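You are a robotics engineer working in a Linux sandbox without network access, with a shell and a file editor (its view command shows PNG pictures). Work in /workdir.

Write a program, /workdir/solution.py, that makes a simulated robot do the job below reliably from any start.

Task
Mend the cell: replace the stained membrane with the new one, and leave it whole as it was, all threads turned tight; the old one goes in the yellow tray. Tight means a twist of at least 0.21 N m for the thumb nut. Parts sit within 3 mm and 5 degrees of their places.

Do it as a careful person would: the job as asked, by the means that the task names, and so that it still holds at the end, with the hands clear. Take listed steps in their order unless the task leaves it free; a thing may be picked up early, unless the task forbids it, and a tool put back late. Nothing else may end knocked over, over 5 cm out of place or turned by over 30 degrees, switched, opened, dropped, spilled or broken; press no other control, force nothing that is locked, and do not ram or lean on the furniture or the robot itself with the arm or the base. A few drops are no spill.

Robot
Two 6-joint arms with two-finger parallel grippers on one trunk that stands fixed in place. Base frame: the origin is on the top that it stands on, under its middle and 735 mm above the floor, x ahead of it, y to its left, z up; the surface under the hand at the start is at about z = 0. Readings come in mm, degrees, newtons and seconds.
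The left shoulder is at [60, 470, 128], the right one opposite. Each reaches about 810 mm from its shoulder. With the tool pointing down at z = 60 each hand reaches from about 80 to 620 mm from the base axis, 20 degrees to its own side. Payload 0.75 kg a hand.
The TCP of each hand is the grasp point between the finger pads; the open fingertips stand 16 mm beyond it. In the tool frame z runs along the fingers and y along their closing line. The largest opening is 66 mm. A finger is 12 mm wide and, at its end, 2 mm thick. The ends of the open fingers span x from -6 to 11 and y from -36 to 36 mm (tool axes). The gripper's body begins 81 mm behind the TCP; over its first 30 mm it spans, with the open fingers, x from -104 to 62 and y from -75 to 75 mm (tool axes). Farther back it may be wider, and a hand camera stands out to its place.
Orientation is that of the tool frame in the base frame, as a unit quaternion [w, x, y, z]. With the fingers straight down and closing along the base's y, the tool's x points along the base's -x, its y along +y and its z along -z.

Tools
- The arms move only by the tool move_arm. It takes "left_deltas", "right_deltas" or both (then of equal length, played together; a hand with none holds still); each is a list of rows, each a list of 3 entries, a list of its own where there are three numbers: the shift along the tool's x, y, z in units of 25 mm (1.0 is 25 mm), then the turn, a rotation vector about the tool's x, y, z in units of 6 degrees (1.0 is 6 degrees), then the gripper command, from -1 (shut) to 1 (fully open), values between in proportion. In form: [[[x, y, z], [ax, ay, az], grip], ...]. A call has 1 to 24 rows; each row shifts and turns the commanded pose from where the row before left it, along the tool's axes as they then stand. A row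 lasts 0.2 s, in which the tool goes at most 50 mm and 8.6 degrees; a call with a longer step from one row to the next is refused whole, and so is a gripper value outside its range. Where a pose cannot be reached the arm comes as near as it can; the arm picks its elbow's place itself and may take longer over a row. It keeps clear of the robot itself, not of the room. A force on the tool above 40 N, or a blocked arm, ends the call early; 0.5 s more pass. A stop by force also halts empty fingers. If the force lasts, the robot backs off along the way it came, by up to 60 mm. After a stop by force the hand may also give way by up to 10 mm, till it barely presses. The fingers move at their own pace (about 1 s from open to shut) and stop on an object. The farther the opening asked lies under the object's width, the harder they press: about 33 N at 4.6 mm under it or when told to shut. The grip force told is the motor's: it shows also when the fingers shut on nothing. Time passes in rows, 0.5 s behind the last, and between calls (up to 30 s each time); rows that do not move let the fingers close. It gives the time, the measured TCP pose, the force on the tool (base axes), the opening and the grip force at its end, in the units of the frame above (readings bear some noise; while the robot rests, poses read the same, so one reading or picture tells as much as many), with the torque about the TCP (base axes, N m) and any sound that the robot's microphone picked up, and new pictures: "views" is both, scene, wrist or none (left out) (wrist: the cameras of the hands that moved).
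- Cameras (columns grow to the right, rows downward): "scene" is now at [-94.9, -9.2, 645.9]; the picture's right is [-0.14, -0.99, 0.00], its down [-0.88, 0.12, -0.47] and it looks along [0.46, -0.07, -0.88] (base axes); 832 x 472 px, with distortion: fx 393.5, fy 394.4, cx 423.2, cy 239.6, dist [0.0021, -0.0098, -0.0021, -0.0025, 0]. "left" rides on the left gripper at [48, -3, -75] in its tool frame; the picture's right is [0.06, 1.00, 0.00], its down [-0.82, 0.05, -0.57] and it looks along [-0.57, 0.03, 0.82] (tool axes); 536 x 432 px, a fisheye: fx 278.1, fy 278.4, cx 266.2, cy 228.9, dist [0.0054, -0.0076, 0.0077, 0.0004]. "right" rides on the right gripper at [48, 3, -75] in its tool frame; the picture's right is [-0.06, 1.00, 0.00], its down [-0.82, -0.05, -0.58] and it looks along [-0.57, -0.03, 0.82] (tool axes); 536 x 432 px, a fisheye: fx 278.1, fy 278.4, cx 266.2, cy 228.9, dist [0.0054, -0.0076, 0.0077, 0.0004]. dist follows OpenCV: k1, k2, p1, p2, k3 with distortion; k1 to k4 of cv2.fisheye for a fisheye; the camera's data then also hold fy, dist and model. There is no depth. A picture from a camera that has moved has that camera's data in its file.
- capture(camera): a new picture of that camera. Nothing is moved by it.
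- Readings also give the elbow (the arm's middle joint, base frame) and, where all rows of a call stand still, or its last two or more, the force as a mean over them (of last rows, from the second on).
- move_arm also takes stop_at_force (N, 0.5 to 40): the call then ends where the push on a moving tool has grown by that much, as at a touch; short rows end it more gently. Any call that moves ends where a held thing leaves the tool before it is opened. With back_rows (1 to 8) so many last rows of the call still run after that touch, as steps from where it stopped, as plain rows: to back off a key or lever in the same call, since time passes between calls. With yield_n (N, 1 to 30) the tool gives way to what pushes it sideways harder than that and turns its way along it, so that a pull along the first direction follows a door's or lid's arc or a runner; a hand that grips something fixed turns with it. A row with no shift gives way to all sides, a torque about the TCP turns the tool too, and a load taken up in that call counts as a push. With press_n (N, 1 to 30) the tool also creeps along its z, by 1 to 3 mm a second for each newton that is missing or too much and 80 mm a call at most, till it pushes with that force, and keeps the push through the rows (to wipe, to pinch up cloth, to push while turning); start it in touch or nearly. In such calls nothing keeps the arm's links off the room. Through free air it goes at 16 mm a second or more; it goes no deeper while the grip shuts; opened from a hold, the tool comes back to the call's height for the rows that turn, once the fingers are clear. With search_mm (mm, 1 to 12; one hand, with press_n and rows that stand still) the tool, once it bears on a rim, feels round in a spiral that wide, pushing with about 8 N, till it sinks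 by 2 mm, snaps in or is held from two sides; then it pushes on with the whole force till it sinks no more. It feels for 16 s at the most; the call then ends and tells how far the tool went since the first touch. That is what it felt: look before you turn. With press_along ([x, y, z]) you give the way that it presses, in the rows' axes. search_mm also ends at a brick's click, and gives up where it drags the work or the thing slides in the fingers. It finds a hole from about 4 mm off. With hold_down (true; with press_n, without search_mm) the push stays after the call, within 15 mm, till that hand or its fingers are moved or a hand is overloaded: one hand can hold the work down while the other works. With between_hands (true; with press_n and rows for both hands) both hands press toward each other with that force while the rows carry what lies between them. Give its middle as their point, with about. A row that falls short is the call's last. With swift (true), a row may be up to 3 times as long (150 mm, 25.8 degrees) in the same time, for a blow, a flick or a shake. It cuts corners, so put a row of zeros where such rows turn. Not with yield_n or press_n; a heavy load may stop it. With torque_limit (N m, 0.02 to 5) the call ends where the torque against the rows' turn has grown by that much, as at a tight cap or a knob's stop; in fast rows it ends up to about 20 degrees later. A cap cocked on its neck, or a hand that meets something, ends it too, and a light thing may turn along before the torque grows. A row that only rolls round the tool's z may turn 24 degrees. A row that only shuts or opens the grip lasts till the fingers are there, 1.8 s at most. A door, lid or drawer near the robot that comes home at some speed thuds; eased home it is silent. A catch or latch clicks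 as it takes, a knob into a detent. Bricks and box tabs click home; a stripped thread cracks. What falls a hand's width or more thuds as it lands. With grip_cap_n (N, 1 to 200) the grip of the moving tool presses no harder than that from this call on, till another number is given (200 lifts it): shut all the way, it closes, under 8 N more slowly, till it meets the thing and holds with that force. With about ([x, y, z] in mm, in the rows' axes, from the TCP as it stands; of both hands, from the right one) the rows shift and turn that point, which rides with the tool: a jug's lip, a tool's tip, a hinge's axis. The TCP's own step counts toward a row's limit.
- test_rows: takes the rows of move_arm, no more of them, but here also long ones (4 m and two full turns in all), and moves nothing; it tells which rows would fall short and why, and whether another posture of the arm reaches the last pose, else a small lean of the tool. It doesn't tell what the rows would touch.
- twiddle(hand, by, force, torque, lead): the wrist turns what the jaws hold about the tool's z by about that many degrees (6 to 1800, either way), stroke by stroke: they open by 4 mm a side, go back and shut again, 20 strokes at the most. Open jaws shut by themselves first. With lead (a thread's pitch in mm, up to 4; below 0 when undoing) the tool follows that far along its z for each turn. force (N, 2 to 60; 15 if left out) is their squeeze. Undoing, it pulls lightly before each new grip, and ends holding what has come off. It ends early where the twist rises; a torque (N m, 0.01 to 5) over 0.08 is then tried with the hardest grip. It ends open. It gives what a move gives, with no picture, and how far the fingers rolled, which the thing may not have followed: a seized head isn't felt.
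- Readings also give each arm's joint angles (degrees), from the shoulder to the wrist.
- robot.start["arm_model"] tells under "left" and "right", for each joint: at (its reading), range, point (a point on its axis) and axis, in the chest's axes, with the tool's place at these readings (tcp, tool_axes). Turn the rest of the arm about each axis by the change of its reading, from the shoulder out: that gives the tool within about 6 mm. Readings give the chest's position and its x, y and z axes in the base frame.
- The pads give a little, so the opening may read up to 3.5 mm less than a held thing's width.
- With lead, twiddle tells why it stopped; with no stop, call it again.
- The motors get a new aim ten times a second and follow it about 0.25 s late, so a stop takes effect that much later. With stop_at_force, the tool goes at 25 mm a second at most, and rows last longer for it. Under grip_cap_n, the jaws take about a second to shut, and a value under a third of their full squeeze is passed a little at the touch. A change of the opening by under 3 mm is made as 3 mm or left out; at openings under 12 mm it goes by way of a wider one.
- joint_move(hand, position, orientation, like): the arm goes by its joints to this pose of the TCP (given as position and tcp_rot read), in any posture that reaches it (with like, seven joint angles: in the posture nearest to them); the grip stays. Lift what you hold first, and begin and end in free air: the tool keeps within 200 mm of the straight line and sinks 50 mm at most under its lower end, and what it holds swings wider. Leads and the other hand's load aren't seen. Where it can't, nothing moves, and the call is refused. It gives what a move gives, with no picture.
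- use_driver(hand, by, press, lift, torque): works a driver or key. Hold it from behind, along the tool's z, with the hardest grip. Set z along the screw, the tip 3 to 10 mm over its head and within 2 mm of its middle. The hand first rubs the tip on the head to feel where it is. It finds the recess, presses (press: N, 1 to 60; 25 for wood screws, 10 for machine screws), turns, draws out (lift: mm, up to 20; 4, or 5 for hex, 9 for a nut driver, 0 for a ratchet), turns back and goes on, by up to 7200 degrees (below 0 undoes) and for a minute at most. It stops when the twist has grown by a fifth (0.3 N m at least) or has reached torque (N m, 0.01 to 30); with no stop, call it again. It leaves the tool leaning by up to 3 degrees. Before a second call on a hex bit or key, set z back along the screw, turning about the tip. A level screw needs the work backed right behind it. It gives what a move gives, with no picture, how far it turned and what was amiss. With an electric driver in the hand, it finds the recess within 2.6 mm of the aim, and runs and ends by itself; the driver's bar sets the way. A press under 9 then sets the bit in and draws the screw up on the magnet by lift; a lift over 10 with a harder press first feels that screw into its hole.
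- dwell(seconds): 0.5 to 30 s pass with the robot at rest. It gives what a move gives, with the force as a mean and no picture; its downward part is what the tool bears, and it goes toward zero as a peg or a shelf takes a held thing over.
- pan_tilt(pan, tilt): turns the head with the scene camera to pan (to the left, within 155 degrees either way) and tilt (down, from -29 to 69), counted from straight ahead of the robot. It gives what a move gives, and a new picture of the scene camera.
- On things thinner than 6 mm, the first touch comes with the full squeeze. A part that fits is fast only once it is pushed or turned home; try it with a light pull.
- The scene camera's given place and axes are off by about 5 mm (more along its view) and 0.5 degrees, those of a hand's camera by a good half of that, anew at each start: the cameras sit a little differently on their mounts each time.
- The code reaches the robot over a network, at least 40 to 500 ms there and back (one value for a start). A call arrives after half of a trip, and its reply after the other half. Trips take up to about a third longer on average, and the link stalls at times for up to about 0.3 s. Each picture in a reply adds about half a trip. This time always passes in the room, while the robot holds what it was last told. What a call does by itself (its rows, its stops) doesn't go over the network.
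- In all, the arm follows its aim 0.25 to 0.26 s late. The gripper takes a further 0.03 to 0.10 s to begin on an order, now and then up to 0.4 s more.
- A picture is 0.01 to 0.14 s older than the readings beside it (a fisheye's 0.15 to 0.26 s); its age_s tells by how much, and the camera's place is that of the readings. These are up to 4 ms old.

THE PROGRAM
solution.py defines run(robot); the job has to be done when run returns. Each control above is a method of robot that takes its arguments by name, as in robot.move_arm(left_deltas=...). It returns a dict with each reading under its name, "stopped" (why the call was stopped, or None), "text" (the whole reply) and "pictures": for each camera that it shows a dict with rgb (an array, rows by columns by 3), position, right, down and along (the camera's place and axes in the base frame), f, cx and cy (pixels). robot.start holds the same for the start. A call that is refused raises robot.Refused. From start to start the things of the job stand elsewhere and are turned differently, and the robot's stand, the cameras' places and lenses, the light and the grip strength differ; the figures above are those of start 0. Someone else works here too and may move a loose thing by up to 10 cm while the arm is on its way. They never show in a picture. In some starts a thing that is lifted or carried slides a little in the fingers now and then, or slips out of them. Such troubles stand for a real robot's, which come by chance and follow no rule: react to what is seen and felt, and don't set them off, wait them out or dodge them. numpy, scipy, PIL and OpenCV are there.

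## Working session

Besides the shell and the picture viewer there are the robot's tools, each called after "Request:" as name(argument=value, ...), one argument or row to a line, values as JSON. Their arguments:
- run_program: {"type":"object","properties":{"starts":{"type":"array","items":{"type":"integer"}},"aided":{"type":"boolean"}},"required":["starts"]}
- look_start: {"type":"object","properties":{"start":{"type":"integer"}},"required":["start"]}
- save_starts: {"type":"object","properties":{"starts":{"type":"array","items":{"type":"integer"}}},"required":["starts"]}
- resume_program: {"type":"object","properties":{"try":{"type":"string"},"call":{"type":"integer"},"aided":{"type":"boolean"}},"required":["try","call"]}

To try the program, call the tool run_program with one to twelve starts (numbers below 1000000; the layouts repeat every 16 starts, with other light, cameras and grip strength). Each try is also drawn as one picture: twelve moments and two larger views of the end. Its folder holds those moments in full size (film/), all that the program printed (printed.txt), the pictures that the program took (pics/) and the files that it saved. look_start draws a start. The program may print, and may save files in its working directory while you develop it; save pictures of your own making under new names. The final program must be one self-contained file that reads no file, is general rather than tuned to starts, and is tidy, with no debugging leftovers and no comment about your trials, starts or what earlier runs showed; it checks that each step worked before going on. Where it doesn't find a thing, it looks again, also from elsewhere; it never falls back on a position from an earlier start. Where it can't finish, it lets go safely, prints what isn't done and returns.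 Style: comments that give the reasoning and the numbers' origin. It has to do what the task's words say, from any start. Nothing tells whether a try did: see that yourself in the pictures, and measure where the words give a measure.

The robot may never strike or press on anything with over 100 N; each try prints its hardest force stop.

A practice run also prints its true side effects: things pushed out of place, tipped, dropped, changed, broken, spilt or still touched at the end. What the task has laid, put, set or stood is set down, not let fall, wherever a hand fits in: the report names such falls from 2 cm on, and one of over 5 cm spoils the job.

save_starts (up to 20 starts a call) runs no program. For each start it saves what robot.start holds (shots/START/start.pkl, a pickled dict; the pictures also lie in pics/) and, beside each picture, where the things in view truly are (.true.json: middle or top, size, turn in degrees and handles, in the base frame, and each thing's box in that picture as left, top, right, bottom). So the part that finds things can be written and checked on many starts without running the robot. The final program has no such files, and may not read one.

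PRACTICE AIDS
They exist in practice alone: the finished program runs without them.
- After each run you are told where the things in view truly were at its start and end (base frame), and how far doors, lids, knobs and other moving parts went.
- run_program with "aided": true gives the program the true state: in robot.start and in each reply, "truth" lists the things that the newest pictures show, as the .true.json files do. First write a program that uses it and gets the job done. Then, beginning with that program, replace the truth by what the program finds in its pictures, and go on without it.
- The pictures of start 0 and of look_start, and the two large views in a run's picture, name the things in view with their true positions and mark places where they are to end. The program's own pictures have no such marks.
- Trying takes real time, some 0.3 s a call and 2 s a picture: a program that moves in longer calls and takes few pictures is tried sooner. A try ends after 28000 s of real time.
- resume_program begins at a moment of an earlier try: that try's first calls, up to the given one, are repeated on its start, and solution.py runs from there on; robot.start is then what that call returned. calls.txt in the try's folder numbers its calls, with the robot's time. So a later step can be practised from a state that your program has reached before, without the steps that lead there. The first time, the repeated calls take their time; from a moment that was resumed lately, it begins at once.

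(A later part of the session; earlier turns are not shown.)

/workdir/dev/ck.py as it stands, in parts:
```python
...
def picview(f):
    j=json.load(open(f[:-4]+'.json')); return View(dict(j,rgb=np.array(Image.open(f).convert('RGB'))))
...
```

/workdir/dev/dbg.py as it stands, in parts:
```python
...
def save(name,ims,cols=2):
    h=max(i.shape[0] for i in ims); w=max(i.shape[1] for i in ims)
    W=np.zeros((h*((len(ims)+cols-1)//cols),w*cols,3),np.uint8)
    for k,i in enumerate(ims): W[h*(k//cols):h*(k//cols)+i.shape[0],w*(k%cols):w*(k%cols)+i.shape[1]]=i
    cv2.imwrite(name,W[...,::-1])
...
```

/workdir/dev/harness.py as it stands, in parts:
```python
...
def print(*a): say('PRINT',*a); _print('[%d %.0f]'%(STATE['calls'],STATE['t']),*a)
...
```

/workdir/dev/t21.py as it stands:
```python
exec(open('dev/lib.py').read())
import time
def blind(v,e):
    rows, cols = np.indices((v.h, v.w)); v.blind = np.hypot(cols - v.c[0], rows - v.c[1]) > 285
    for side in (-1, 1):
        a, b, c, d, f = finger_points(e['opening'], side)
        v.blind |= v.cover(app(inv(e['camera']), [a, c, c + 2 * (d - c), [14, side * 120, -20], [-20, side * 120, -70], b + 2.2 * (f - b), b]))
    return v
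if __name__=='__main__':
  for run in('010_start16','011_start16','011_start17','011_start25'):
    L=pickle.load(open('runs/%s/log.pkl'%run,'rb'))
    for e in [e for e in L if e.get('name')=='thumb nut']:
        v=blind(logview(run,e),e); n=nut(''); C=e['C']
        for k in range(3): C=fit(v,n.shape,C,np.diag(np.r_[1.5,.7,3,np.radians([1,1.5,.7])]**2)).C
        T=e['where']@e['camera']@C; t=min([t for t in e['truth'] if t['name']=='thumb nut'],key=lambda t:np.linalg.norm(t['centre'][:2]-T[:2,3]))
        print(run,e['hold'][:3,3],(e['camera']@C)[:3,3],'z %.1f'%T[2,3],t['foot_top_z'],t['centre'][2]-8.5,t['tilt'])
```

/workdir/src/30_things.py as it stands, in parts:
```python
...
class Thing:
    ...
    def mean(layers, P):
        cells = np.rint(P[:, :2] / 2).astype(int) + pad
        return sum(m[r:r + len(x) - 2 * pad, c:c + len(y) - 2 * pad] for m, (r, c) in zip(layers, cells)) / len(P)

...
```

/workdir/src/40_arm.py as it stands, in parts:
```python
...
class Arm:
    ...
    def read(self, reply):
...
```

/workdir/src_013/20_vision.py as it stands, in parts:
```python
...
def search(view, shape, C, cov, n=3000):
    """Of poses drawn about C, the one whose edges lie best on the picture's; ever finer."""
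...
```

```bash
cd /workdir; grep -H "spot yellow tray" runs/015_start*/log.txt | cut -c1-200; cat dev/dbg.py; cat dev/harness.py; cat dev/ck.py
```

```text
runs/015_start0/log.txt:[4 12]   spot yellow tray 0.68 (0.39) [ 239.7 -291.2   -0.1] yaw 90.3 z 0 true [230.0, -300.0] z0.0 yaw -90.0 tilt 0
runs/015_start0/log.txt:[244 548]   spot yellow tray 0.37 (0.21) [ 208.4 -298.6   -0.1] yaw 89.6 z 0 true [230.0, -300.0] z0.0 yaw -90.0 tilt 0
runs/015_start10/log.txt:[4 11]   spot yellow tray 0.71 (0.38) [ 233.4 -303.5    0. ] yaw 90.1 z 0 true [230.0, -300.0] z0.0 yaw -90.0 tilt 0
runs/015_start10/log.txt:[246 508]   spot yellow tray 0.37 (0.17) [ 223.1 -299.7    0. ] yaw 89.8 z 0 true [230.0, -300.0] z0.0 yaw -90.0 tilt 0
runs/015_start10/log.txt:[669 1462]   spot yellow tray 0.57 (0.52) [ 233.9 -307.    -0.9] yaw 91.2 z 0 true [231.0, -299.0] z0.0 yaw -90.0 tilt 0
runs/015_start11/log.txt:[4 10]   spot yellow tray 0.70 (0.00) [ 182.1 -192.9   -2.1] yaw 90.2 z 0 true [180.0, -200.0] z0.0 yaw -90.0 tilt 0
runs/015_start11/log.txt:[276 578]   spot yellow tray 0.26 (0.24) [ 173.2 -192.5   -0.3] yaw 97.1 z 0 true [180.0, -200.0] z0.0 yaw -90.0 tilt 0
runs/015_start11/log.txt:[621 1404]   spot yellow tray 0.63 (0.00) [ 175.9 -211.2   -5.7] yaw 89.2 z 0 true [175.0, -197.0] z0.0 yaw -90.0 tilt 0
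runs/015_start12/log.txt:[4 10]   spot yellow tray 0.69 (0.00) [ 228.  -159.1    0. ] yaw 89.7 z 0 true [230.0, -150.0] z0.0 yaw -90.0 tilt 0
runs/015_start12/log.txt:[293 610]   spot yellow tray 0.43 (0.24) [ 240.8 -135.6    0.5] yaw 89.8 z 0 true [230.0, -150.0] z0.0 yaw -90.0 tilt 0
runs/015_start12/log.txt:[666 1498]   spot yellow tray 0.53 (0.49) [ 226.1 -147.    -1.9] yaw 93.8 z 0 true [231.0, -150.0] z0.0 yaw -90.0 tilt 0
runs/015_start13/log.txt:[4 11]   spot yellow tray 0.70 (0.00) [ 234.7 -246.4   -2.1] yaw 90.4 z 0 true [230.0, -250.0] z0.0 yaw -90.0 tilt 0
runs/015_start13/log.txt:[269 612]   spot yellow tray 0.41 (0.24) [ 231.5 -248.7   -0.9] yaw 90.5 z 0 true [230.0, -250.0] z0.0 yaw -90.0 tilt 0
runs/015_start13/log.txt:[626 1558]   spot yellow tray 0.60 (0.57) [ 232.3 -304.6   -5.5] yaw 89.8 z 0 true [230.0, -250.0] z0.0 yaw -90.0 tilt 0
runs/015_start13/log.txt:[647 1609]   spot yellow tray 0.55 (0.34) [ 237.  -246.9   -0.5] yaw 90.1 z 0 true [236.0, -248.0] z0.0 yaw -90.0 tilt 0
runs/015_start14/log.txt:[4 10]   spot yellow tray 0.66 (0.31) [ 227.5 -200.    -0.8] yaw 90.1 z 0 true [230.0, -200.0] z0.0 yaw -90.0 tilt 0
runs/015_start14/log.txt:[299 627]   spot yellow tray 0.34 (0.00) [ 212.3 -200.    -0.5] yaw 89.6 z 0 true [230.0, -200.0] z0.0 yaw -90.0 tilt 0
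runs/015_start14/log.txt:[687 1576]   spot yellow tray 0.45 (0.33) [ 224.5 -218.1   -2.6] yaw 89.7 z 0 true [223.0, -199.0] z0.0 yaw -90.0 tilt 0
runs/015_start2/log.txt:[4 12]   spot yellow tray 0.67 (0.38) [ 230.3 -297.7   -1.1] yaw 90.2 z 0 true [230.0, -300.0] z0.0 yaw -90.0 tilt 0
runs/015_start2/log.txt:[246 584]   spot yellow tray 0.46 (0.24) [ 208.3 -297.7   -0. ] yaw 90.5 z 0 true [230.0, -300.0] z0.0 yaw -90.0 tilt 0
runs/015_start2/log.txt:[585 1524]   spot yellow tray 0.50 (0.00) [ 221.2 -317.6   -2.1] yaw 89.8 z 0 true [223.0, -300.0] z0.0 yaw -90.0 tilt 0
runs/015_start3/log.txt:[4 11]   spot yellow tray 0.60 (0.00) [ 181.1 -146.8   -1.4] yaw 90.0 z 0 
runs/015_start3/log.txt:[285 646]   spot yellow tray 0.28 (0.19) [ 180.6 -140.7   -1. ] yaw 90.0 z 0 true [180.0, -150.0] z0.0 yaw -90.0 tilt 0
runs/015_start3/log.txt:[639 1572]   spot yellow tray 0.61 (0.00) [ 185.1 -151.9   -6.4] yaw 89.6 z 0 true [180.0, -150.0] z0.0 yaw -90.0 tilt 0
runs/015_start5/log.txt:[4 11]   spot yellow tray 0.70 (0.39) [ 188.5 -245.7   -1.1] yaw 90.6 z 0 true [180.0, -250.0] z0.0 yaw -90.0 tilt 0
runs/015_start5/log.txt:[253 555]   spot yellow tray 0.31 (0.00) [ 182.1 -245.     0.5] yaw 90.8 z 0 true [180.0, -250.0] z0.0 yaw -90.0 tilt 0
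runs/015_start5/log.txt:[606 1458]   spot yellow tray 0.58 (0.50) [ 177.8 -252.1   -7.8] yaw 89.8 z 0 true [180.0, -250.0] z0.0 yaw -90.0 tilt 0
runs/015_start6/log.txt:[4 10]   spot yellow tray 0.71 (0.41) [ 228.8 -194.6   -0.8] yaw 89.7 z 0 true [230.0, -200.0] z0.0 yaw -90.0 tilt 0
runs/015_start6/log.txt:[297 601]   spot yellow tray 0.29 (0.17) [ 231.2 -197.4   -0.8] yaw 91.5 z 0 true [230.0, -200.0] z0.0 yaw -90.0 tilt 0
runs/015_start6/log.txt:[672 1483]   spot yellow tray 0.53 (0.51) [ 228.6 -200.9   -1.6] yaw 90.0 z 0 true [226.0, -199.0] z0.0 yaw -90.0 tilt 0
runs/015_start7/log.txt:[4 10]   spot yellow tray 0.73 (0.00) [ 178.7 -197.3   -0.9] yaw 90.1 z 0 true [180.0, -200.0] z0.0 yaw -90.0 tilt 0
runs/015_start7/log.txt:[275 613]   spot yellow tray 0.29 (0.21) [ 179.5 -202.    -0.7] yaw 89.8 z 0 true [180.0, -200.0] z0.0 yaw -90.0 tilt 0
runs/015_start7/log.txt:[287 642]   spot yellow tray 0.28 (0.00) [ 176.5 -202.    -0.6] yaw 87.0 z 0 true [181.0, -199.0] z0.0 yaw -90.0 tilt 0
runs/015_start7/log.txt:[618 1466]   spot yellow tray 0.57 (0.53) [ 183.4 -218.    -1.7] yaw 90.1 z 0 true [180.0, -195.0] z0.0 yaw -90.0 tilt 0
runs/015_start8/log.txt:[4 11]   spot yellow tray 0.69 (0.00) [ 224.1 -202.8   -1.8] yaw 90.4 z 0 true [230.0, -200.0] z0.0 yaw -90.0 tilt 0
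runs/015_start8/log.txt:[283 597]   spot yellow tray 0.35 (0.20) [ 227.  -200.4   -0.2] yaw 90.4 z 0 true [230.0, -200.0] z0.0 yaw -90.0 tilt 0
runs/015_start8/log.txt:[630 1439]   spot yellow tray 0.55 (0.00) [ 224.7 -199.    -1.8] yaw 89.5 z 0 true [231.0, -198.0] z0.0 yaw -90.0 tilt 0
import pickle
np.set_printoptions(precision=2, suppress=True, linewidth=200)
def draw(view,C,shape,sc=2,img=None,col=(0,255,0)):
    im=cv2.resize(view.rgb,None,fx=sc,fy=sc,interpolation=cv2.INTER_CUBIC) if img is None else img
    P,D=shape.visible(C); U=view.px(app(C,P)); ok=view.clear(U)[0]
    for u,o in zip(U,ok): cv2.circle(im,tuple(int(round(((x+.5)*sc-.5)*16)) for x in u),14,col if o else (255,0,0),-1,cv2.LINE_AA,4)
    return im
def save(name,ims,cols=2):
    h=max(i.shape[0] for i in ims); w=max(i.shape[1] for i in ims)
    W=np.zeros((h*((len(ims)+cols-1)//cols),w*cols,3),np.uint8)
    for k,i in enumerate(ims): W[h*(k//cols):h*(k//cols)+i.shape[0],w*(k%cols):w*(k%cols)+i.shape[1]]=i
    cv2.imwrite(name,W[...,::-1])
def desc(T): return '%s yaw %.2f tilt %s'%(T[:3,3],yaw_of(T),np.degrees(T[:2,2]))
# ======== development harness (not part of the final program)
import os, traceback, time as _time
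LOG=[]; STATE=dict(calls=0,t=0.,truth={},n=0)
class Proxy:
    def __init__(s,robot): s.r=robot; s.start=robot.start; s.Refused=robot.Refused
    def __getattr__(s,name):
        f=getattr(s.r,name)
        def call(**k):
            STATE['calls']+=1
            r=f(**k); STATE['t']=r.get('time_s',STATE['t'])
            if r.get('truth'): STATE['truth']=r['truth']
            if r.get('pictures'): STATE['pic']=list(r['pictures'].values())[0]
            if r.get('stopped'): say('STOPPED',r['stopped'])
            for l in r.get('text','').split('\n'):
                if 'sound' in l.lower() or 'heard' in l.lower() or 'short' in l.lower(): say('TEXT',l[:200])
            return r
        return call
LINES=[]; _print=print
def say(*a): LINES.append(' '.join(['[%d %.0f]'%(STATE['calls'],STATE['t'])]+[str(x) for x in a]))
def print(*a): say('PRINT',*a); _print('[%d %.0f]'%(STATE['calls'],STATE['t']),*a)
def d6(d): return '%s %s'%(np.round(d[:3],1),np.round(np.degrees(d[3:]),1))
def truth_of(name,near):
    c=[t for t in STATE['truth'] if t['name'] in name and 'centre' in t]
    if not c: return ''
    t=min(c,key=lambda t:np.linalg.norm(np.array(t['centre'][:2])-near[:2,3])); return 'true %s z%s yaw %s tilt %s'%(t['centre'][:2],t['foot_top_z'][0],t['yaw'],t['tilt'])
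_fit=fit
def fit(view,shape,C0,cov,start=None):
    f=_fit(view,shape,C0,cov,start); STATE['fit']=(f,C0,cov,shape,view); return f
def keep(tag,arm,ok,**k):
    f,C0,cov,shape,view=STATE['fit']
    LOG.append(dict(tag=tag,call=STATE['calls'],ok=ok,side=arm.side,pic={a:b for a,b in STATE['pic'].items() if a!='rgb'},C=f.C,C0=C0,cov=cov,quality=f.quality,P=shape.visible(f.C)[0].astype(np.float32),
        q=arm.q,where=arm.where(),camera=arm.camera(),mount=arm.mount,opening=arm.opening,hold=arm.hold,truth=[t for t in STATE['truth'] if any(w in t['name'] for w in('membrane','nut','frame','feed','block','clamp','tray'))],**k))
def patch(cls,name):
    def deco(g):
        f=getattr(cls,name); setattr(cls,name,lambda s,*a,**k:g(f,s,*a,**k))
    return deco
@patch(Arm,'look')
def _(f,s,view,shape,T,*a,**k):
    r=f(s,view,shape,T,*a,**k); ft,C0,cov,_,_=STATE['fit']; d=gap(C0,ft.C)
    say('  look','cell' if callable(T) else 'thing','OK' if r is not None else 'FAIL','q %.2f n %d chi %.0f'%(ft.quality,ft.count,d@np.linalg.solve(cov,d)),d6(d),'' if r is None else r[:3,3].round(1))
    keep('cell' if callable(T) else 'thing',s,r is not None); return r
@patch(Arm,'settle')
def _(f,s,T,*a,**k):
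    c=STATE['calls']; r=f(s,T,*a,**k); say('  settle',r,STATE['calls']-c,'err',d6(s.error(T)),'trim',d6(s.trim)); return r
@patch(Arm,'find_mount')
def _(f,s):
    r=f(s); say('  mount',r,'%.2f'%STATE['fit'][0].quality,s.mount[:3,3].round(1)); return r
@patch(Arm,'jaws')
def _(f,s,o):
    r=f(s,o); say('  jaws',o,'->',s.opening,s.reply[s.side+'_finger_force'],'at',s.where()[:3,3].round(1),'F',s.force,'Mz',s.moment[2]); return r
@patch(Arm,'roll')
def _(f,s,d,*a,**k):
    r=f(s,d,*a,**k); say('  roll %.0f -> %.1f'%(d,s.roll_at()),'at',s.where()[:3,3].round(1),'F',s.force,'Mz',s.moment[2],'open',s.opening); return r
@patch(Job,'measure')
def _(f,s,arm,*a,**k):
    H=arm.hold; ok=False
    try: r=f(s,arm,*a,**k); ok=True; return r
    finally:
        ft=STATE['fit'][0]; say('  measure',arm.held.name,'OK' if ok else 'FAIL','q %.2f m %.2f'%(ft.quality,arm.held.match(STATE['fit'][4],ft.C)),d6(gap(H,arm.hold)),'at',arm.held_pose()[:3,3].round(1),truth_of(arm.held.name,arm.held_pose())); keep('held',arm,ok,name=arm.held.name)
_spot=spot
def spot(view,camera,thing,*a,**k):
    r=_spot(view,camera,thing,*a,**k); far=[x[0] for x in r if np.linalg.norm(x[1][:2,3]-r[0][1][:2,3])>25]
    say('  spot',thing.name,'%.2f (%.2f)'%(r[0][0],max(far,default=0)),r[0][1][:3,3].round(1),'yaw %.1f z %g'%(yaw_of(r[0][1]),r[0][2]),truth_of(thing.name,r[0][1])); return r
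@patch(Job,'lower')
def _(f,s,arm,T):
    c=STATE['calls']
    try: return f(s,arm,T)
    finally: say('  lower',STATE['calls']-c,d6(gap(T,arm.held_pose())),'F',arm.force)
@patch(Arm,'play')
def _(f,s,poses,**k):
    r=f(s,poses,**k)
    if STATE.get('verbose') is not None and s.held is not None: say('    play',len(poses),'held',d6(gap(STATE['verbose'],s.where()@s.hold)),'F',s.force,'M',s.moment)
    return r
@patch(Job,'shake_down')
def _(f,s,arm,cell,z,n):
    STATE['verbose']=cell
    try: r=f(s,arm,cell,z,n); say('  shake',z,None if r is None else gap(cell,r)[:2]); return r
    finally: STATE['verbose']=None
@patch(Job,'room')
def _(f,s,*a):
    r=f(s,*a); say('  room',a[0],r[:2,3],round(yaw_of(r))); return r
def checkpoint(job,k):
    r=job.robot; job.robot=None; rep=[a.reply for a in job.arms]
    for a in job.arms: a.robot=None; a.reply=None
    def plain(o,seen):
        if isinstance(o,(Thing,Arm,_Job,Calibration,Chain,Shape,Table)):
            if id(o) not in seen: seen[id(o)]=None; seen[id(o)]=(type(o).__name__,{n:plain(v,seen) for n,v in o.__dict__.items()})
            return ('REF',id(o))
        if isinstance(o,(list,tuple)): return type(o)(plain(v,seen) for v in o)
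        if isinstance(o,dict): return {n:plain(v,seen) for n,v in o.items()}
        return o
    seen={}; root=plain(job,seen)
    pickle.dump((root,seen,k,STATE['calls']),open('ck_%s.pkl'%k,'wb'))
    job.robot=r
    for a,x in zip(job.arms,rep): a.robot=r; a.reply=x
def restore(path,robot):
    root,seen,k,calls=pickle.load(open(path,'rb')); objs={i:object.__new__(globals()[v[0]]) for i,v in seen.items()}
    def build(o):
        if isinstance(o,tuple) and len(o)==2 and isinstance(o[0],str) and o[0]=='REF': return objs[o[1]]
        if isinstance(o,(list,tuple)): return type(o)(build(v) for v in o)
        if isinstance(o,dict): return {n:build(v) for n,v in o.items()}
        return o
    for i,v in seen.items(): objs[i].__dict__.update(build(v[1]))
    job=build(root); job.robot=robot
    for a in job.arms: a.robot=robot
    STATE['calls']=calls; return job,k
@patch(Job,'recover')
def _(f,s):
    say('RECOVER after',STATE.get('last_tb','')); return f(s)
_run,_Job=run,Job
def run(robot):
    global Job
    robot=Proxy(robot)
    try:
        resume=RESUME and robot.start.get('time_s',1)>0
        if resume:
            job,first=restore('/workdir/runs/'+RESUME,robot)
            if 'refresh' in globals(): refresh(job)
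            if 'experiment' in globals(): return experiment(job)
        else: job,first=_Job(robot),0
        def wrap_step(k,what,step):
            def g():
                if STATE.get('k')!=k:
                    if k>first or not resume: checkpoint(job,k)
                    say('STEP',k,what)
                STATE['k']=k; step()
            return g
        steps=[(w,wrap_step(k,w,st)) for k,(w,st) in enumerate(job.steps()) if first<=k<globals().get('LAST',99)]
        class Shim:
            def __init__(s,r): pass
            def steps(s): return steps
            def __getattr__(s,n): return getattr(job,n)
        Job=Shim
        try: _run(robot)
        finally: Job=_Job
    except Exception: say('EXC',traceback.format_exc()[-1500:]); _print('EXC',traceback.format_exc()[-400:])
    finally:
        pickle.dump(LOG,open('log.pkl','wb')); open('log.txt','w').write('\n'.join(LINES)+'\n')
@patch(_Job,'lay')
def _(f,s,thing,T):
    f(s,thing,T); say('  lay',thing.name,T[:3,3].round(1),'yaw %.0f tilt %.0f'%(yaw_of(T),tilt_of(T)),'flat',thing.flat,thing.T[2,3].round(1),truth_of(thing.name,T))
@patch(Arm,'rise')
def _(f,s,mm):
    r=f(s,mm); say('  rise %.1f -> %.1f'%(mm,r)); return r
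exec(open('dev/t21.py').read().split("if __name__")[0])
def restore(path):
    root,seen,k,calls=pickle.load(open('/workdir/runs/'+path,'rb')); objs={i:object.__new__(globals()[v[0]]) for i,v in seen.items()}
    def build(o):
        if isinstance(o,tuple) and len(o)==2 and isinstance(o[0],str) and o[0]=='REF': return objs[o[1]]
        if isinstance(o,(list,tuple)): return type(o)(build(v) for v in o)
        if isinstance(o,dict): return {n:build(v) for n,v in o.items()}
        return o
    for i,v in seen.items(): objs[i].__dict__.update(build(v[1]))
    return build(root)
def picview(f):
    j=json.load(open(f[:-4]+'.json')); return View(dict(j,rgb=np.array(Image.open(f).convert('RGB'))))
def showtable(view,camera,t,places=()):
    img,seen=view.plan(camera,0,Table.X,Table.Y); img=img.copy()
    img[t.taken>0]=img[t.taken>0]*0.6+np.array([0,0,255])*.4
    img[t.tall>0]=img[t.tall>0]*0.5+np.array([255,0,0])*.5
    for th,T in places:
        m=np.zeros(t.taken.shape,np.uint8); t.paint(m,app(T,th.corners())); img[m>0]=img[m>0]*.4+np.array([0,255,0])*.6
    return np.ascontiguousarray(img[::-1,::-1]).astype(np.uint8)
```

```bash
cd /workdir; for s in 0 2 11 12 14 7; do echo $s $(ls runs/015_start$s/pics/*scene.png | xargs -n1 basename | tr '\n' ' '); done; cat dev/lib.py; cat dev/t21.py | head -40
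```

```text
0 000_scene.png 004_scene.png 005_scene.png 006_scene.png 007_scene.png 090_scene.png 163_scene.png 185_scene.png 287_scene.png 316_scene.png
2 000_scene.png 004_scene.png 005_scene.png 006_scene.png 007_scene.png 091_scene.png 160_scene.png 187_scene.png 288_scene.png
11 000_scene.png 004_scene.png 005_scene.png 006_scene.png 007_scene.png 100_scene.png 171_scene.png 204_scene.png 319_scene.png
12 000_scene.png 004_scene.png 005_scene.png 006_scene.png 007_scene.png 089_scene.png 168_scene.png 191_scene.png 204_scene.png 309_scene.png 337_scene.png
14 000_scene.png 004_scene.png 005_scene.png 006_scene.png 007_scene.png 101_scene.png 175_scene.png 206_scene.png 314_scene.png 342_scene.png
7 000_scene.png 004_scene.png 005_scene.png 006_scene.png 007_scene.png 100_scene.png 171_scene.png 196_scene.png 319_scene.png 331_scene.png
import glob
for _f in sorted(glob.glob('/workdir/src/*.py'))+['/workdir/dev/dbg.py']: exec(compile(open(_f).read(),_f,'exec'))
import json
from PIL import Image
def logview(run,e):
    for f in glob.glob('/workdir/runs/%s/pics/*_%s.json'%(run,e['side'])):
        j=json.load(open(f))
        if np.allclose(j['position'],e['pic']['position'],atol=1e-3) and abs(j['age_s']-e['pic']['age_s'])<1e-6:
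            return View(dict(e['pic'],rgb=np.array(Image.open(f[:-5]+'.png').convert('RGB'))))
exec(open('dev/lib.py').read())
import time
def blind(v,e):
    rows, cols = np.indices((v.h, v.w)); v.blind = np.hypot(cols - v.c[0], rows - v.c[1]) > 285
    for side in (-1, 1):
        a, b, c, d, f = finger_points(e['opening'], side)
        v.blind |= v.cover(app(inv(e['camera']), [a, c, c + 2 * (d - c), [14, side * 120, -20], [-20, side * 120, -70], b + 2.2 * (f - b), b]))
    return v
if __name__=='__main__':
  for run in('010_start16','011_start16','011_start17','011_start25'):
    L=pickle.load(open('runs/%s/log.pkl'%run,'rb'))
    for e in [e for e in L if e.get('name')=='thumb nut']:
        v=blind(logview(run,e),e); n=nut(''); C=e['C']
        for k in range(3): C=fit(v,n.shape,C,np.diag(np.r_[1.5,.7,3,np.radians([1,1.5,.7])]**2)).C
        T=e['where']@e['camera']@C; t=min([t for t in e['truth'] if t['name']=='thumb nut'],key=lambda t:np.linalg.norm(t['centre'][:2]-T[:2,3]))
        print(run,e['hold'][:3,3],(e['camera']@C)[:3,3],'z %.1f'%T[2,3],t['foot_top_z'],t['centre'][2]-8.5,t['tilt'])
```

```bash
cd /workdir; cat > dev/t30.py <<'E'
exec(open('dev/ck.py').read())
ims=[]
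for s,f in ((0,'007'),(0,'287'),(2,'288'),(11,'319'),(12,'337'),(14,'342')):
    v=picview('runs/015_start%d/pics/%s_scene.png'%(s,f)); ims.append(v.rgb)
save('pics/m.png',ims,2)
E
python3 dev/t30.py
```

```text
(no output)
```

View /workdir/pics/m.png

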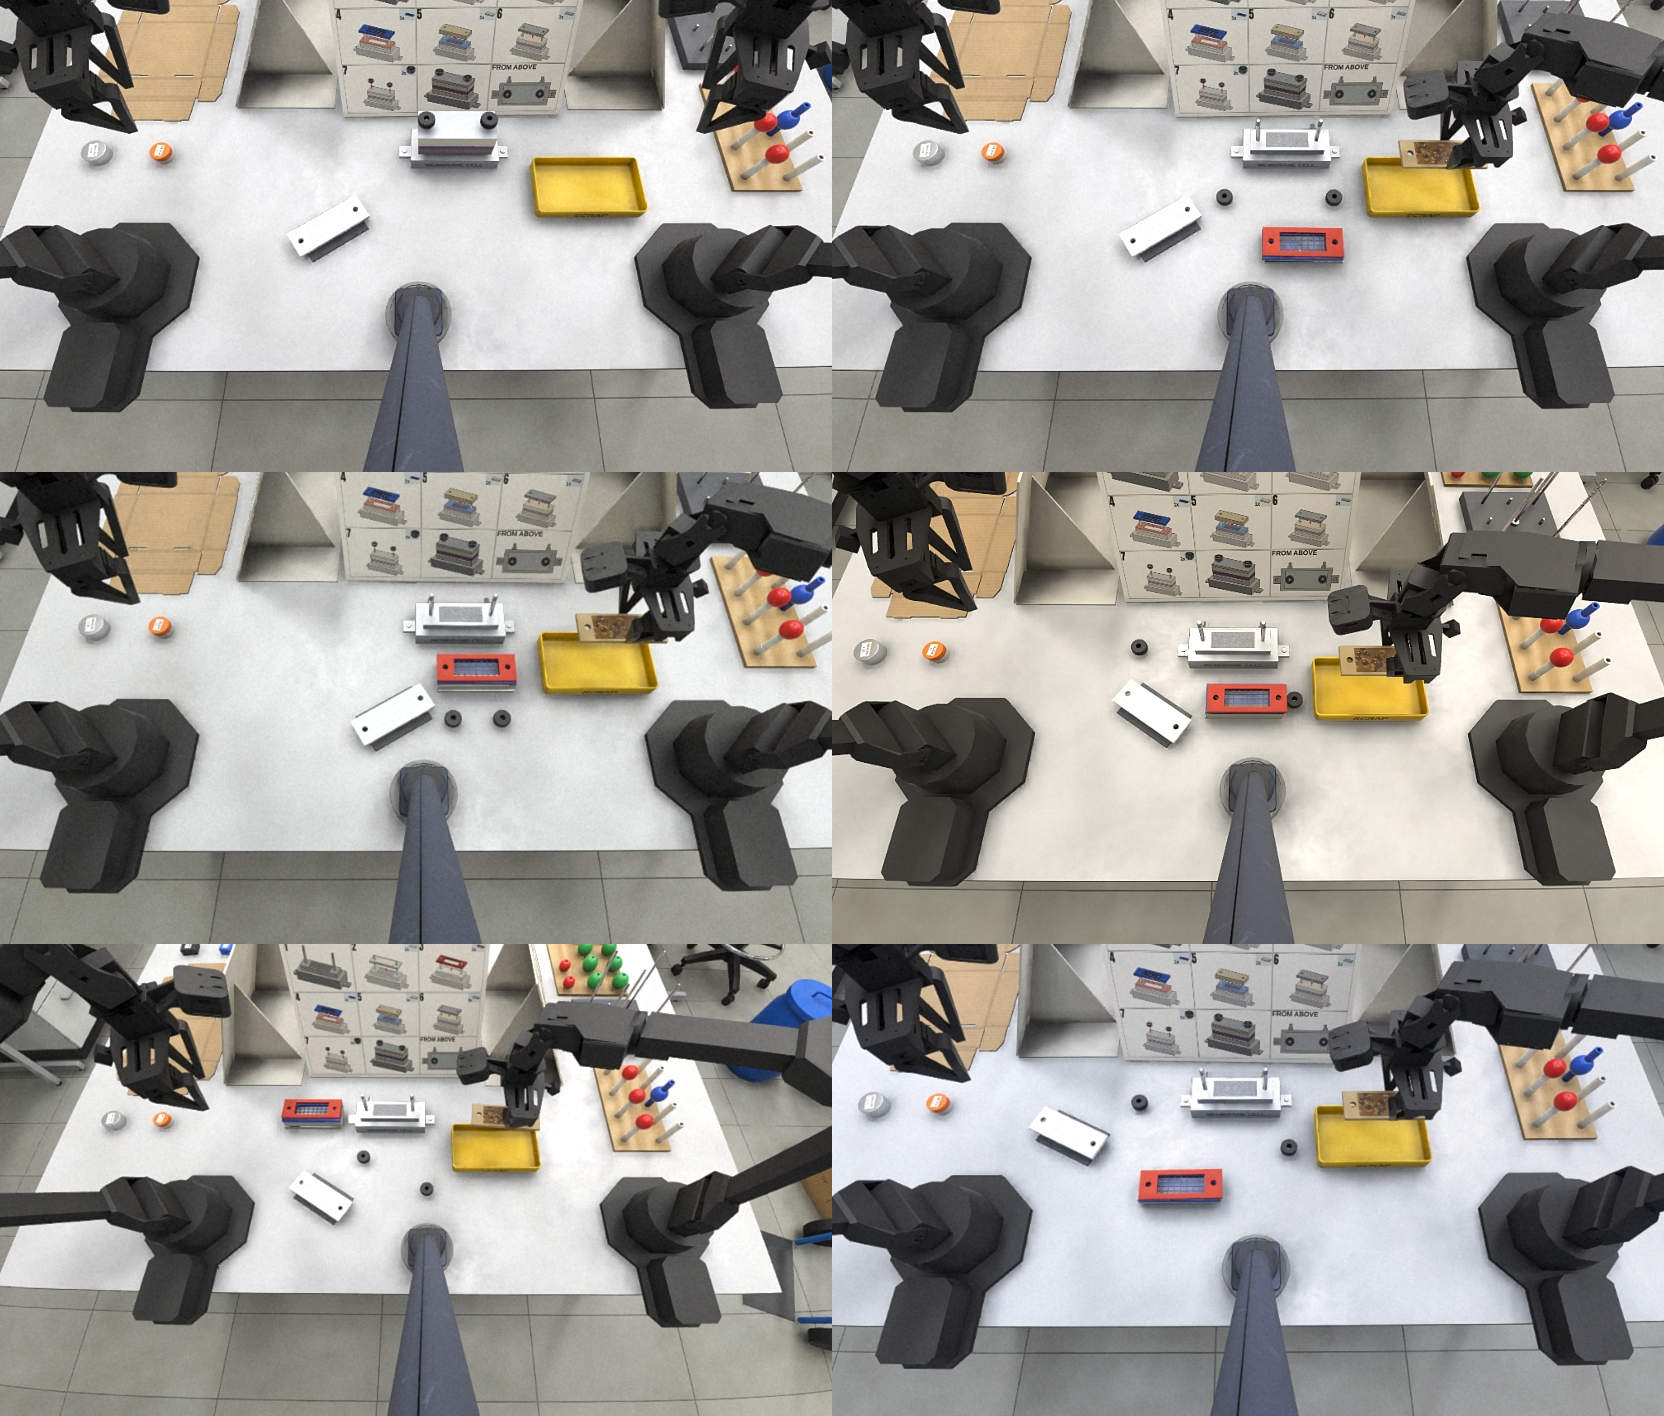

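```bash
cd /workdir; sed -n '/STEP 15/,/STEP 17/p' runs/015_start10/log.txt | cut -c1-150 | awk '{print}' | head -150
```

```text
[556 1282] STEP 15 tighten the first thumb nut
[558 1285]   roll 162 -> 0.0 at [ 310.2 -121.6  130.8] F [ 0.8 -1.1  0.6] Mz 0.09 open 42.8
[560 1288]   look thing OK q 0.79 n 50 chi 1 [-0.2 -0.3 -2.5] [ 0.  0. -0.] [315.4 -13.6  85.5]
[566 1306]   settle True 5 err [-0.1  0.6  0.2] [-0.1 -0.   0. ] trim [ 1.  -0.4  5.6] [ 0.6 -0.1 -0.5]
[567 1306]   roll -30 -> -55.6 at [314.7 -15.3 108.5] F [-3.4 -4.7 -2.9] Mz -0.09 open 42.8
[568 1308]   roll 3 -> -53.7 at [314.6 -15.5 108.8] F [-4.3 -6.5 -4.5] Mz 0.15 open 42.8
[569 1309]   roll 3 -> -50.6 at [315.3 -15.2 110.1] F [-2.5 -5.  -2.8] Mz 0.13 open 42.8
[570 1310]   roll 3 -> -47.6 at [315.4 -14.9 110.3] F [-0.9 -2.6 -2.3] Mz 0.12 open 42.8
[571 1312]   roll 3 -> -44.7 at [315.7 -14.1 110.3] F [2.5 4.2 1. ] Mz 0.08 open 42.8
[572 1313]   jaws 0 -> 26.8 33.2 at [315.3 -13.3 110.7] F [ 3.2  4.3 -0.1] Mz 0.21
[573 1314]   roll 2 -> -43.0 at [315.3 -13.4 110.7] F [0.7 0.7 0.1] Mz 0.49 open 26.8
[574 1316]   roll 2 -> -41.5 at [315.3 -13.6 110.7] F [4.6 6.4 1.2] Mz 0.46 open 26.8
[575 1317]   jaws 40 -> 39.6 0.0 at [315.1 -13.2 110.8] F [2.6 3.9 0.1] Mz 0.05
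[576 1319]   roll -124 -> -164.4 at [315.2 -13.4 110.9] F [-1.8 -1.9 -2.5] Mz -0.11 open 39.6
[577 1320]   jaws 0 -> 26.4 32.8 at [314.6 -13.8 110.9] F [-3.9 -7.4 -0.3] Mz -0.02
[578 1321] STOPPED stopped in row 2 (right hand): the torque grew by the amount asked; the commanded pose is now the measured one
[578 1321]   roll 330 -> -162.6 at [315.4 -13.5 110.7] F [2.  3.6 0.7] Mz -0.54 open 26.4
[579 1323]   jaws 40 -> 40.4 0.1 at [315.  -13.2 110.7] F [2.2 2.6 2.2] Mz -0.03
[580 1324] PRINT Trouble while trying to tighten the first thumb nut: the first thumb nut took a twist of only 0.37 N m.
[580 1324] RECOVER after 
[581 1326]   jaws 52.4 -> 52.4 0.0 at [315.2 -13.3 129.7] F [ 0.1  0.3 -5.9] Mz -0.01
[584 1330]   roll 164 -> -0.7 at [314.9 -14.6 131.4] F [ 0.4  0.  -1.3] Mz 0.13 open 42.4
[586 1333]   look thing OK q 0.82 n 50 chi 1 [-0.1 -0.2 -2.5] [ 0.  0. -0.] [315.3 -13.5  85.5]
[590 1344]   settle True 3 err [0.6 0.5 0.6] [ 0.2 -0.2  0.1] trim [0.9 0.1 1.5] [ 0.3 -0.  -1.1]
[591 1345]   roll -30 -> -55.9 at [315.7 -13.3 108.1] F [1.8 2.8 0.1] Mz -0.09 open 42.4
[592 1347]   roll 3 -> -53.2 at [315.5 -13.7 108.2] F [-1.8 -3.5 -2.2] Mz 0.11 open 42.4
[593 1348]   roll 3 -> -50.4 at [315.5 -13.2 108.5] F [ 1.3  2.3 -1.2] Mz 0.13 open 42.4
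[594 1349]   roll 3 -> -47.2 at [315.4 -13.7 108.6] F [0.8 3.3 0.6] Mz 0.14 open 42.4
[595 1350]   roll 3 -> -44.3 at [315.5 -14.3 108.7] F [ 0.1 -0.2  0. ] Mz 0.12 open 42.4
[596 1352]   jaws 0 -> 26.4 33.4 at [315.6 -14.5 108.7] F [3.3 5.7 2.9] Mz 0.15
[597 1353]   roll 2 -> -43.1 at [315.7 -14.7 108.7] F [ 1.  -0.8 -0.3] Mz 0.48 open 26.4
[598 1354]   roll 2 -> -41.3 at [315.8 -14.9 108.8] F [ 1.7 -0.2 -0.3] Mz 0.51 open 26.4
[599 1355]   jaws 40 -> 39.6 0.1 at [317.8 -14.4 108.7] F [4.8 5.  1.2] Mz 0.13
[600 1357]   roll -125 -> -163.8 at [317.1 -14.1 108.7] F [2.6 4.2 0.6] Mz -0.11 open 39.6
[601 1359]   jaws 0 -> 26.4 33.4 at [314.6 -13.8 109. ] F [-5.4 -9.7 -0.8] Mz -0.04
[602 1360] STOPPED stopped in row 2 (right hand): the torque grew by the amount asked; the commanded pose is now the measured one
[602 1360]   roll 330 -> -162.4 at [315.1 -13.4 109. ] F [0.3 2.8 0.8] Mz -0.5 open 26.4
[603 1361]   jaws 40 -> 40.4 0.0 at [316.  -14.1 108.7] F [2.6 4.5 1. ] Mz -0.12
[604 1362] PRINT Trouble while trying to tighten the first thumb nut: the first thumb nut took a twist of only 0.39 N m.
[604 1362] RECOVER after 
[605 1363]   jaws 52.4 -> 52.4 0.0 at [315.8 -14.6 128.5] F [-0.6 -1.5 -4.3] Mz 0.02
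[608 1368]   roll 163 -> -1.0 at [314.8 -15.5 130.3] F [1.3 3.  1.1] Mz 0.05 open 42.4
[610 1370]   look thing OK q 0.80 n 50 chi 1 [-0.2 -0.3 -2.3] [ 0.  0. -0.] [315.3 -13.5  85.7]
[614 1382]   settle True 3 err [-0.6 -0.4  0.6] [-0.   0.1 -0. ] trim [0.5 1.  0.9] [ 0.4 -0.1 -1.3]
[615 1383]   roll -30 -> -55.7 at [315.7 -12.8 108.1] F [4.6 8.1 1.8] Mz -0.15 open 42.4
[616 1384]   roll 3 -> -53.6 at [315.3 -12.5 107.8] F [2.5 4.7 0.2] Mz 0.12 open 42.4
[617 1385]   roll 3 -> -50.6 at [315.2 -13.2 108.1] F [-0.3 -0.1 -1.5] Mz 0.12 open 42.4
[618 1386]   roll 3 -> -47.7 at [315.5 -13.3 108.2] F [-3.5 -2.9 -2.7] Mz 0.13 open 42.4
[619 1388]   roll 3 -> -44.4 at [315.8 -13.6 108.2] F [-2.9 -3.5 -2. ] Mz 0.06 open 42.4
[620 1389]   jaws 0 -> 26.8 32.6 at [315.4 -14.  108.3] F [1.1 2.2 1.4] Mz -0.03
[621 1390]   roll 2 -> -43.4 at [315.4 -13.9 108.3] F [2.1 2.8 1.7] Mz 0.44 open 26.8
[622 1392]   roll 2 -> -41.2 at [315.1 -13.5 108.3] F [3.4 3.3 1.9] Mz 0.43 open 26.8
[623 1393]   jaws 40 -> 39.6 0.0 at [315.5 -13.6 108.4] F [-1.8 -4.3 -1.7] Mz 0.1
[624 1395]   roll -125 -> -164.1 at [315.4 -12.4 108.1] F [ 0.7  2.7 -0.2] Mz -0.06 open 39.6
[625 1396]   jaws 0 -> 26.4 33.1 at [315.9 -12.8 108.2] F [ 1.3  4.9 -0.1] Mz -0.15
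[626 1397] STOPPED stopped in row 2 (right hand): the torque grew by the amount asked; the commanded pose is now the measured one
[626 1397]   roll 330 -> -162.4 at [316.1 -12.7 108.2] F [2.5 5.5 1.5] Mz -0.49 open 26.4
[627 1399]   jaws 40 -> 40.4 0.0 at [315.6 -12.3 108.2] F [3.  5.3 0.9] Mz -0.05
[628 1400] PRINT Trouble while trying to tighten the first thumb nut: the first thumb nut took a twist of only 0.33 N m.
[628 1400] RECOVER after 
[629 1402]   jaws 52.4 -> 52.4 0.1 at [316.8 -10.1 130. ] F [ 2.   3.5 -1.9] Mz 0.12
[632 1406]   roll 162 -> -0.7 at [317.2 -10.1 130.6] F [ -5.6 -10.9  -4.1] Mz 0.11 open 42.4
[634 1408]   look thing OK q 0.79 n 50 chi 1 [-0.2 -0.3 -2.4] [ 0.  0. -0.] [315.3 -13.5  85.6]
[637 1417]   settle True 2 err [-0.2 -0.2 -1.4] [ 0.2  0.2 -0.2] trim [ 0.5 -0.2  6. ] [ 0.4 -0.  -1.1]
[638 1418]   roll -30 -> -55.7 at [315.  -13.5 110.1] F [ 3.7  5.2 -1.2] Mz -0.11 open 42.4
[639 1419]   roll 3 -> -53.3 at [315.1 -14.1 110. ] F [ 1.3 -0.2 -2.2] Mz 0.08 open 42.4
[640 1420]   roll 3 -> -50.5 at [315.4 -13.6 110.1] F [ 6.  10.   0.5] Mz 0.1 open 42.4
[641 1422]   roll 3 -> -47.5 at [314.6 -14.3 109.5] F [ 1.8  2.2 -2.2] Mz 0.1 open 42.4
[642 1423]   roll 3 -> -44.7 at [314.7 -14.1 109.6] F [ 2.1  2.7 -0.4] Mz 0.13 open 42.4
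[643 1424]   jaws 0 -> 26.4 32.9 at [315.4 -13.8 109.7] F [1.3 3.2 0.1] Mz 0.13
[644 1425]   roll 2 -> -43.1 at [315.2 -13.6 109.7] F [ 5.1  6.7 -0.4] Mz 0.49 open 26.8
[645 1426]   roll 2 -> -41.3 at [315.3 -13.8 109.7] F [ 1.1 -2.4 -0.7] Mz 0.48 open 26.8
[646 1428]   jaws 40 -> 39.6 0.0 at [314.1 -13.5 110. ] F [ 0.5 -0.7 -2.7] Mz 0.1
[647 1429] STEP 16 tighten the second thumb nut
[649 1432]   look thing OK q 0.77 n 50 chi 1 [-0.2 -0.  -2.8] [ 0.  0. -0.] [ 315.5 -117.5   85.2]
[652 1440]   settle True 2 err [-0.6 -0.4 -0.7] [-0.1  0.1 -0.1] trim [0.2 0.6 0.7] [ 0.1 -0.2 -1. ]
[653 1441]   roll -30 -> -62.1 at [ 316.8 -117.8  108.8] F [1.9 2.  0.5] Mz -0.11 open 42.8
[654 1442]   roll 3 -> -60.3 at [ 315.9 -117.   109. ] F [ 1.9  1.5 -0.4] Mz 0.15 open 42.8
[655 1444]   roll 3 -> -57.2 at [ 316.2 -117.6  108.9] F [ 0.  -1.5 -1.3] Mz 0.11 open 42.8
[656 1445]   roll 3 -> -54.4 at [ 316.4 -117.5  109. ] F [ 0.1  0.3 -1.1] Mz 0.1 open 42.8
[657 1446]   roll 3 -> -51.4 at [ 316.6 -117.3  109.1] F [ 2.4  2.3 -0.4] Mz 0.08 open 42.8
[658 1448]   jaws 0 -> 26.4 33.6 at [ 315.3 -118.4  108.9] F [2.  2.4 1.1] Mz 0.12
[659 1449]   roll 2 -> -49.8 at [ 315.3 -118.4  108.9] F [-1.7 -3.  -0.1] Mz 0.28 open 26.4
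[660 1450]   roll 2 -> -47.5 at [ 315.3 -118.4  108.9] F [-0.6 -2.5 -0.5] Mz 0.35 open 26.4
[661 1451]   roll 2 -> -45.7 at [ 315.2 -118.4  108.9] F [-1.  -3.  -0.4] Mz 0.37 open 26.4
[662 1452]   roll 2 -> -43.5 at [ 315.2 -118.4  108.9] F [-1.3 -3.1  0.8] Mz 0.37 open 26.4
[663 1454]   roll 2 -> -41.8 at [ 315.2 -118.4  108.9] F [-1.8 -2.  -0.4] Mz 0.39 open 26.4
[664 1455]   roll 2 -> -39.7 at [ 315.1 -118.4  108.9] F [-1.2 -3.8 -0.1] Mz 0.43 open 26.4
[665 1456]   roll 2 -> -38.0 at [ 315.1 -118.4  108.9] F [2.8 2.6 1.8] Mz 0.49 open 26.4
[666 1458]   jaws 40 -> 40.4 0.1 at [ 315.3 -118.   109. ] F [-2.1 -2.1 -2. ] Mz -0.01
[667 1459] STEP 17 see that the stained membrane is still in the tray
```

```bash
cd /workdir; cat > dev/tw.py <<'E'
import glob,re,sys
for f in sorted(glob.glob('runs/%s*/log.txt'%sys.argv[1])):
    L=open(f).read().split('\n'); fr=[];tw=[];g='';p=[]
    for l in L:
        m=re.search(r'roll (3|2) -> .*at \[(.*?)\].* Mz (\S+)',l)
        if m:
            (fr if m.group(1)=='3' else tw).append(float(m.group(3)))
            if m.group(1)=='2': p.append([float(x) for x in m.group(2).split()])
        elif 'jaws 0' in l: g=l.split('->')[1].split()[1]
        elif tw:
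            import numpy as np
            print(f.split('/')[1],'grip',g,'fr %.2f'%np.mean(fr),'moved %.1f'%np.linalg.norm(np.subtract(p[-1],p[0])),' '.join('%.2f'%(t-np.mean(fr)) for t in tw)); fr=[];tw=[];p=[]
E
python3 dev/tw.py 01
```

```text
013_start9 grip 33.4 fr 0.13 moved 0.2 0.34 0.25 0.25 0.25 0.41 0.43
013_start9 grip 33.1 fr 0.10 moved 0.6 0.12 0.15 0.21 0.22 0.24 0.24 0.27 0.36 0.32 0.29 0.36 0.34
015_start10 grip 33.2 fr 0.12 moved 0.2 0.37 0.34
015_start10 grip 33.4 fr 0.12 moved 0.2 0.35 0.39
015_start10 grip 32.6 fr 0.11 moved 0.5 0.33 0.32
015_start10 grip 32.9 fr 0.10 moved 0.2 0.39 0.38
015_start10 grip 33.6 fr 0.11 moved 0.2 0.17 0.24 0.26 0.26 0.28 0.32 0.38
015_start11 grip 33.0 fr 0.11 moved 0.7 0.29 0.25 0.39 0.48
015_start11 grip 33.4 fr 0.10 moved 0.2 0.17 0.18 0.21 0.26 0.23 0.28 0.33 0.35
015_start12 grip 32.9 fr 0.08 moved 0.2 0.35 0.39
015_start12 grip 33.1 fr 0.10 moved 0.1 0.20 0.42 0.38
015_start12 grip 33.1 fr 0.12 moved 0.4 0.09 0.07 0.09 0.15 0.14 0.14 0.18 0.21 0.27 0.28 0.30 0.35 0.33
015_start13 grip 33.4 fr 0.09 moved 0.9 0.31 0.31 0.32 0.32 0.28 0.28 0.21 0.22 0.21 0.34 0.35
015_start13 grip 32.9 fr 0.08 moved 0.2 0.08 0.19 0.20 0.17 0.25 0.22 0.25 0.35 0.38
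015_start14 grip 33.3 fr 0.12 moved 1.3 0.28 0.27 0.30 0.34 0.35
015_start14 grip 33.5 fr 0.08 moved 0.4 0.20 0.27 0.26 0.26 0.33 0.28 0.34 0.26 0.27 0.19 0.26 0.27 0.34 0.40
015_start2 grip 32.9 fr 0.12 moved 0.1 0.24 0.25 0.36 0.33
015_start2 grip 33.3 fr 0.12 moved 0.1 0.08 0.18 0.12 0.20 0.20 0.22 0.24 0.20 0.26 0.32 0.38 0.35
015_start3 grip 32.9 fr 0.12 moved 0.4 0.34 0.32 0.36 0.33
015_start3 grip 33.2 fr 0.10 moved 0.1 0.12 0.14 0.16 0.16 0.19 0.24 0.30 0.31 0.28 0.34 0.31 0.47 0.24 0.38 0.37
015_start5 grip 33.7 fr 0.11 moved 0.5 0.27 0.31 0.23 0.25 0.22 0.33 0.36
015_start5 grip 33.0 fr 0.12 moved 0.4 0.16 0.19 0.18 0.15 0.17 0.21 0.20 0.22 0.31 0.28 0.28 0.23 0.21 0.11 0.28 0.31 0.32 0.34
015_start6 grip 32.9 fr 0.10 moved 0.0 0.29 0.25 0.32 0.31 0.38 0.41
015_start6 grip 33.2 fr 0.09 moved 0.1 0.23 0.24 0.27 0.29 0.32 0.37 0.40
015_start7 grip 33.5 fr 0.12 moved 0.3 0.37 0.43
015_start7 grip 32.8 fr 0.08 moved 0.2 0.13 0.15 0.18 0.21 0.20 0.27 0.26 0.30 0.28 0.25 0.23 0.33 0.32
015_start8 grip 32.7 fr 0.09 moved 0.2 0.28 0.30 0.23 0.29 0.34 0.42
015_start8 grip 33.2 fr 0.11 moved 0.5 0.10 0.20 0.20 0.18 0.22 0.26 0.26 0.22 0.26 0.25 0.28 0.30 0.33 0.39
```

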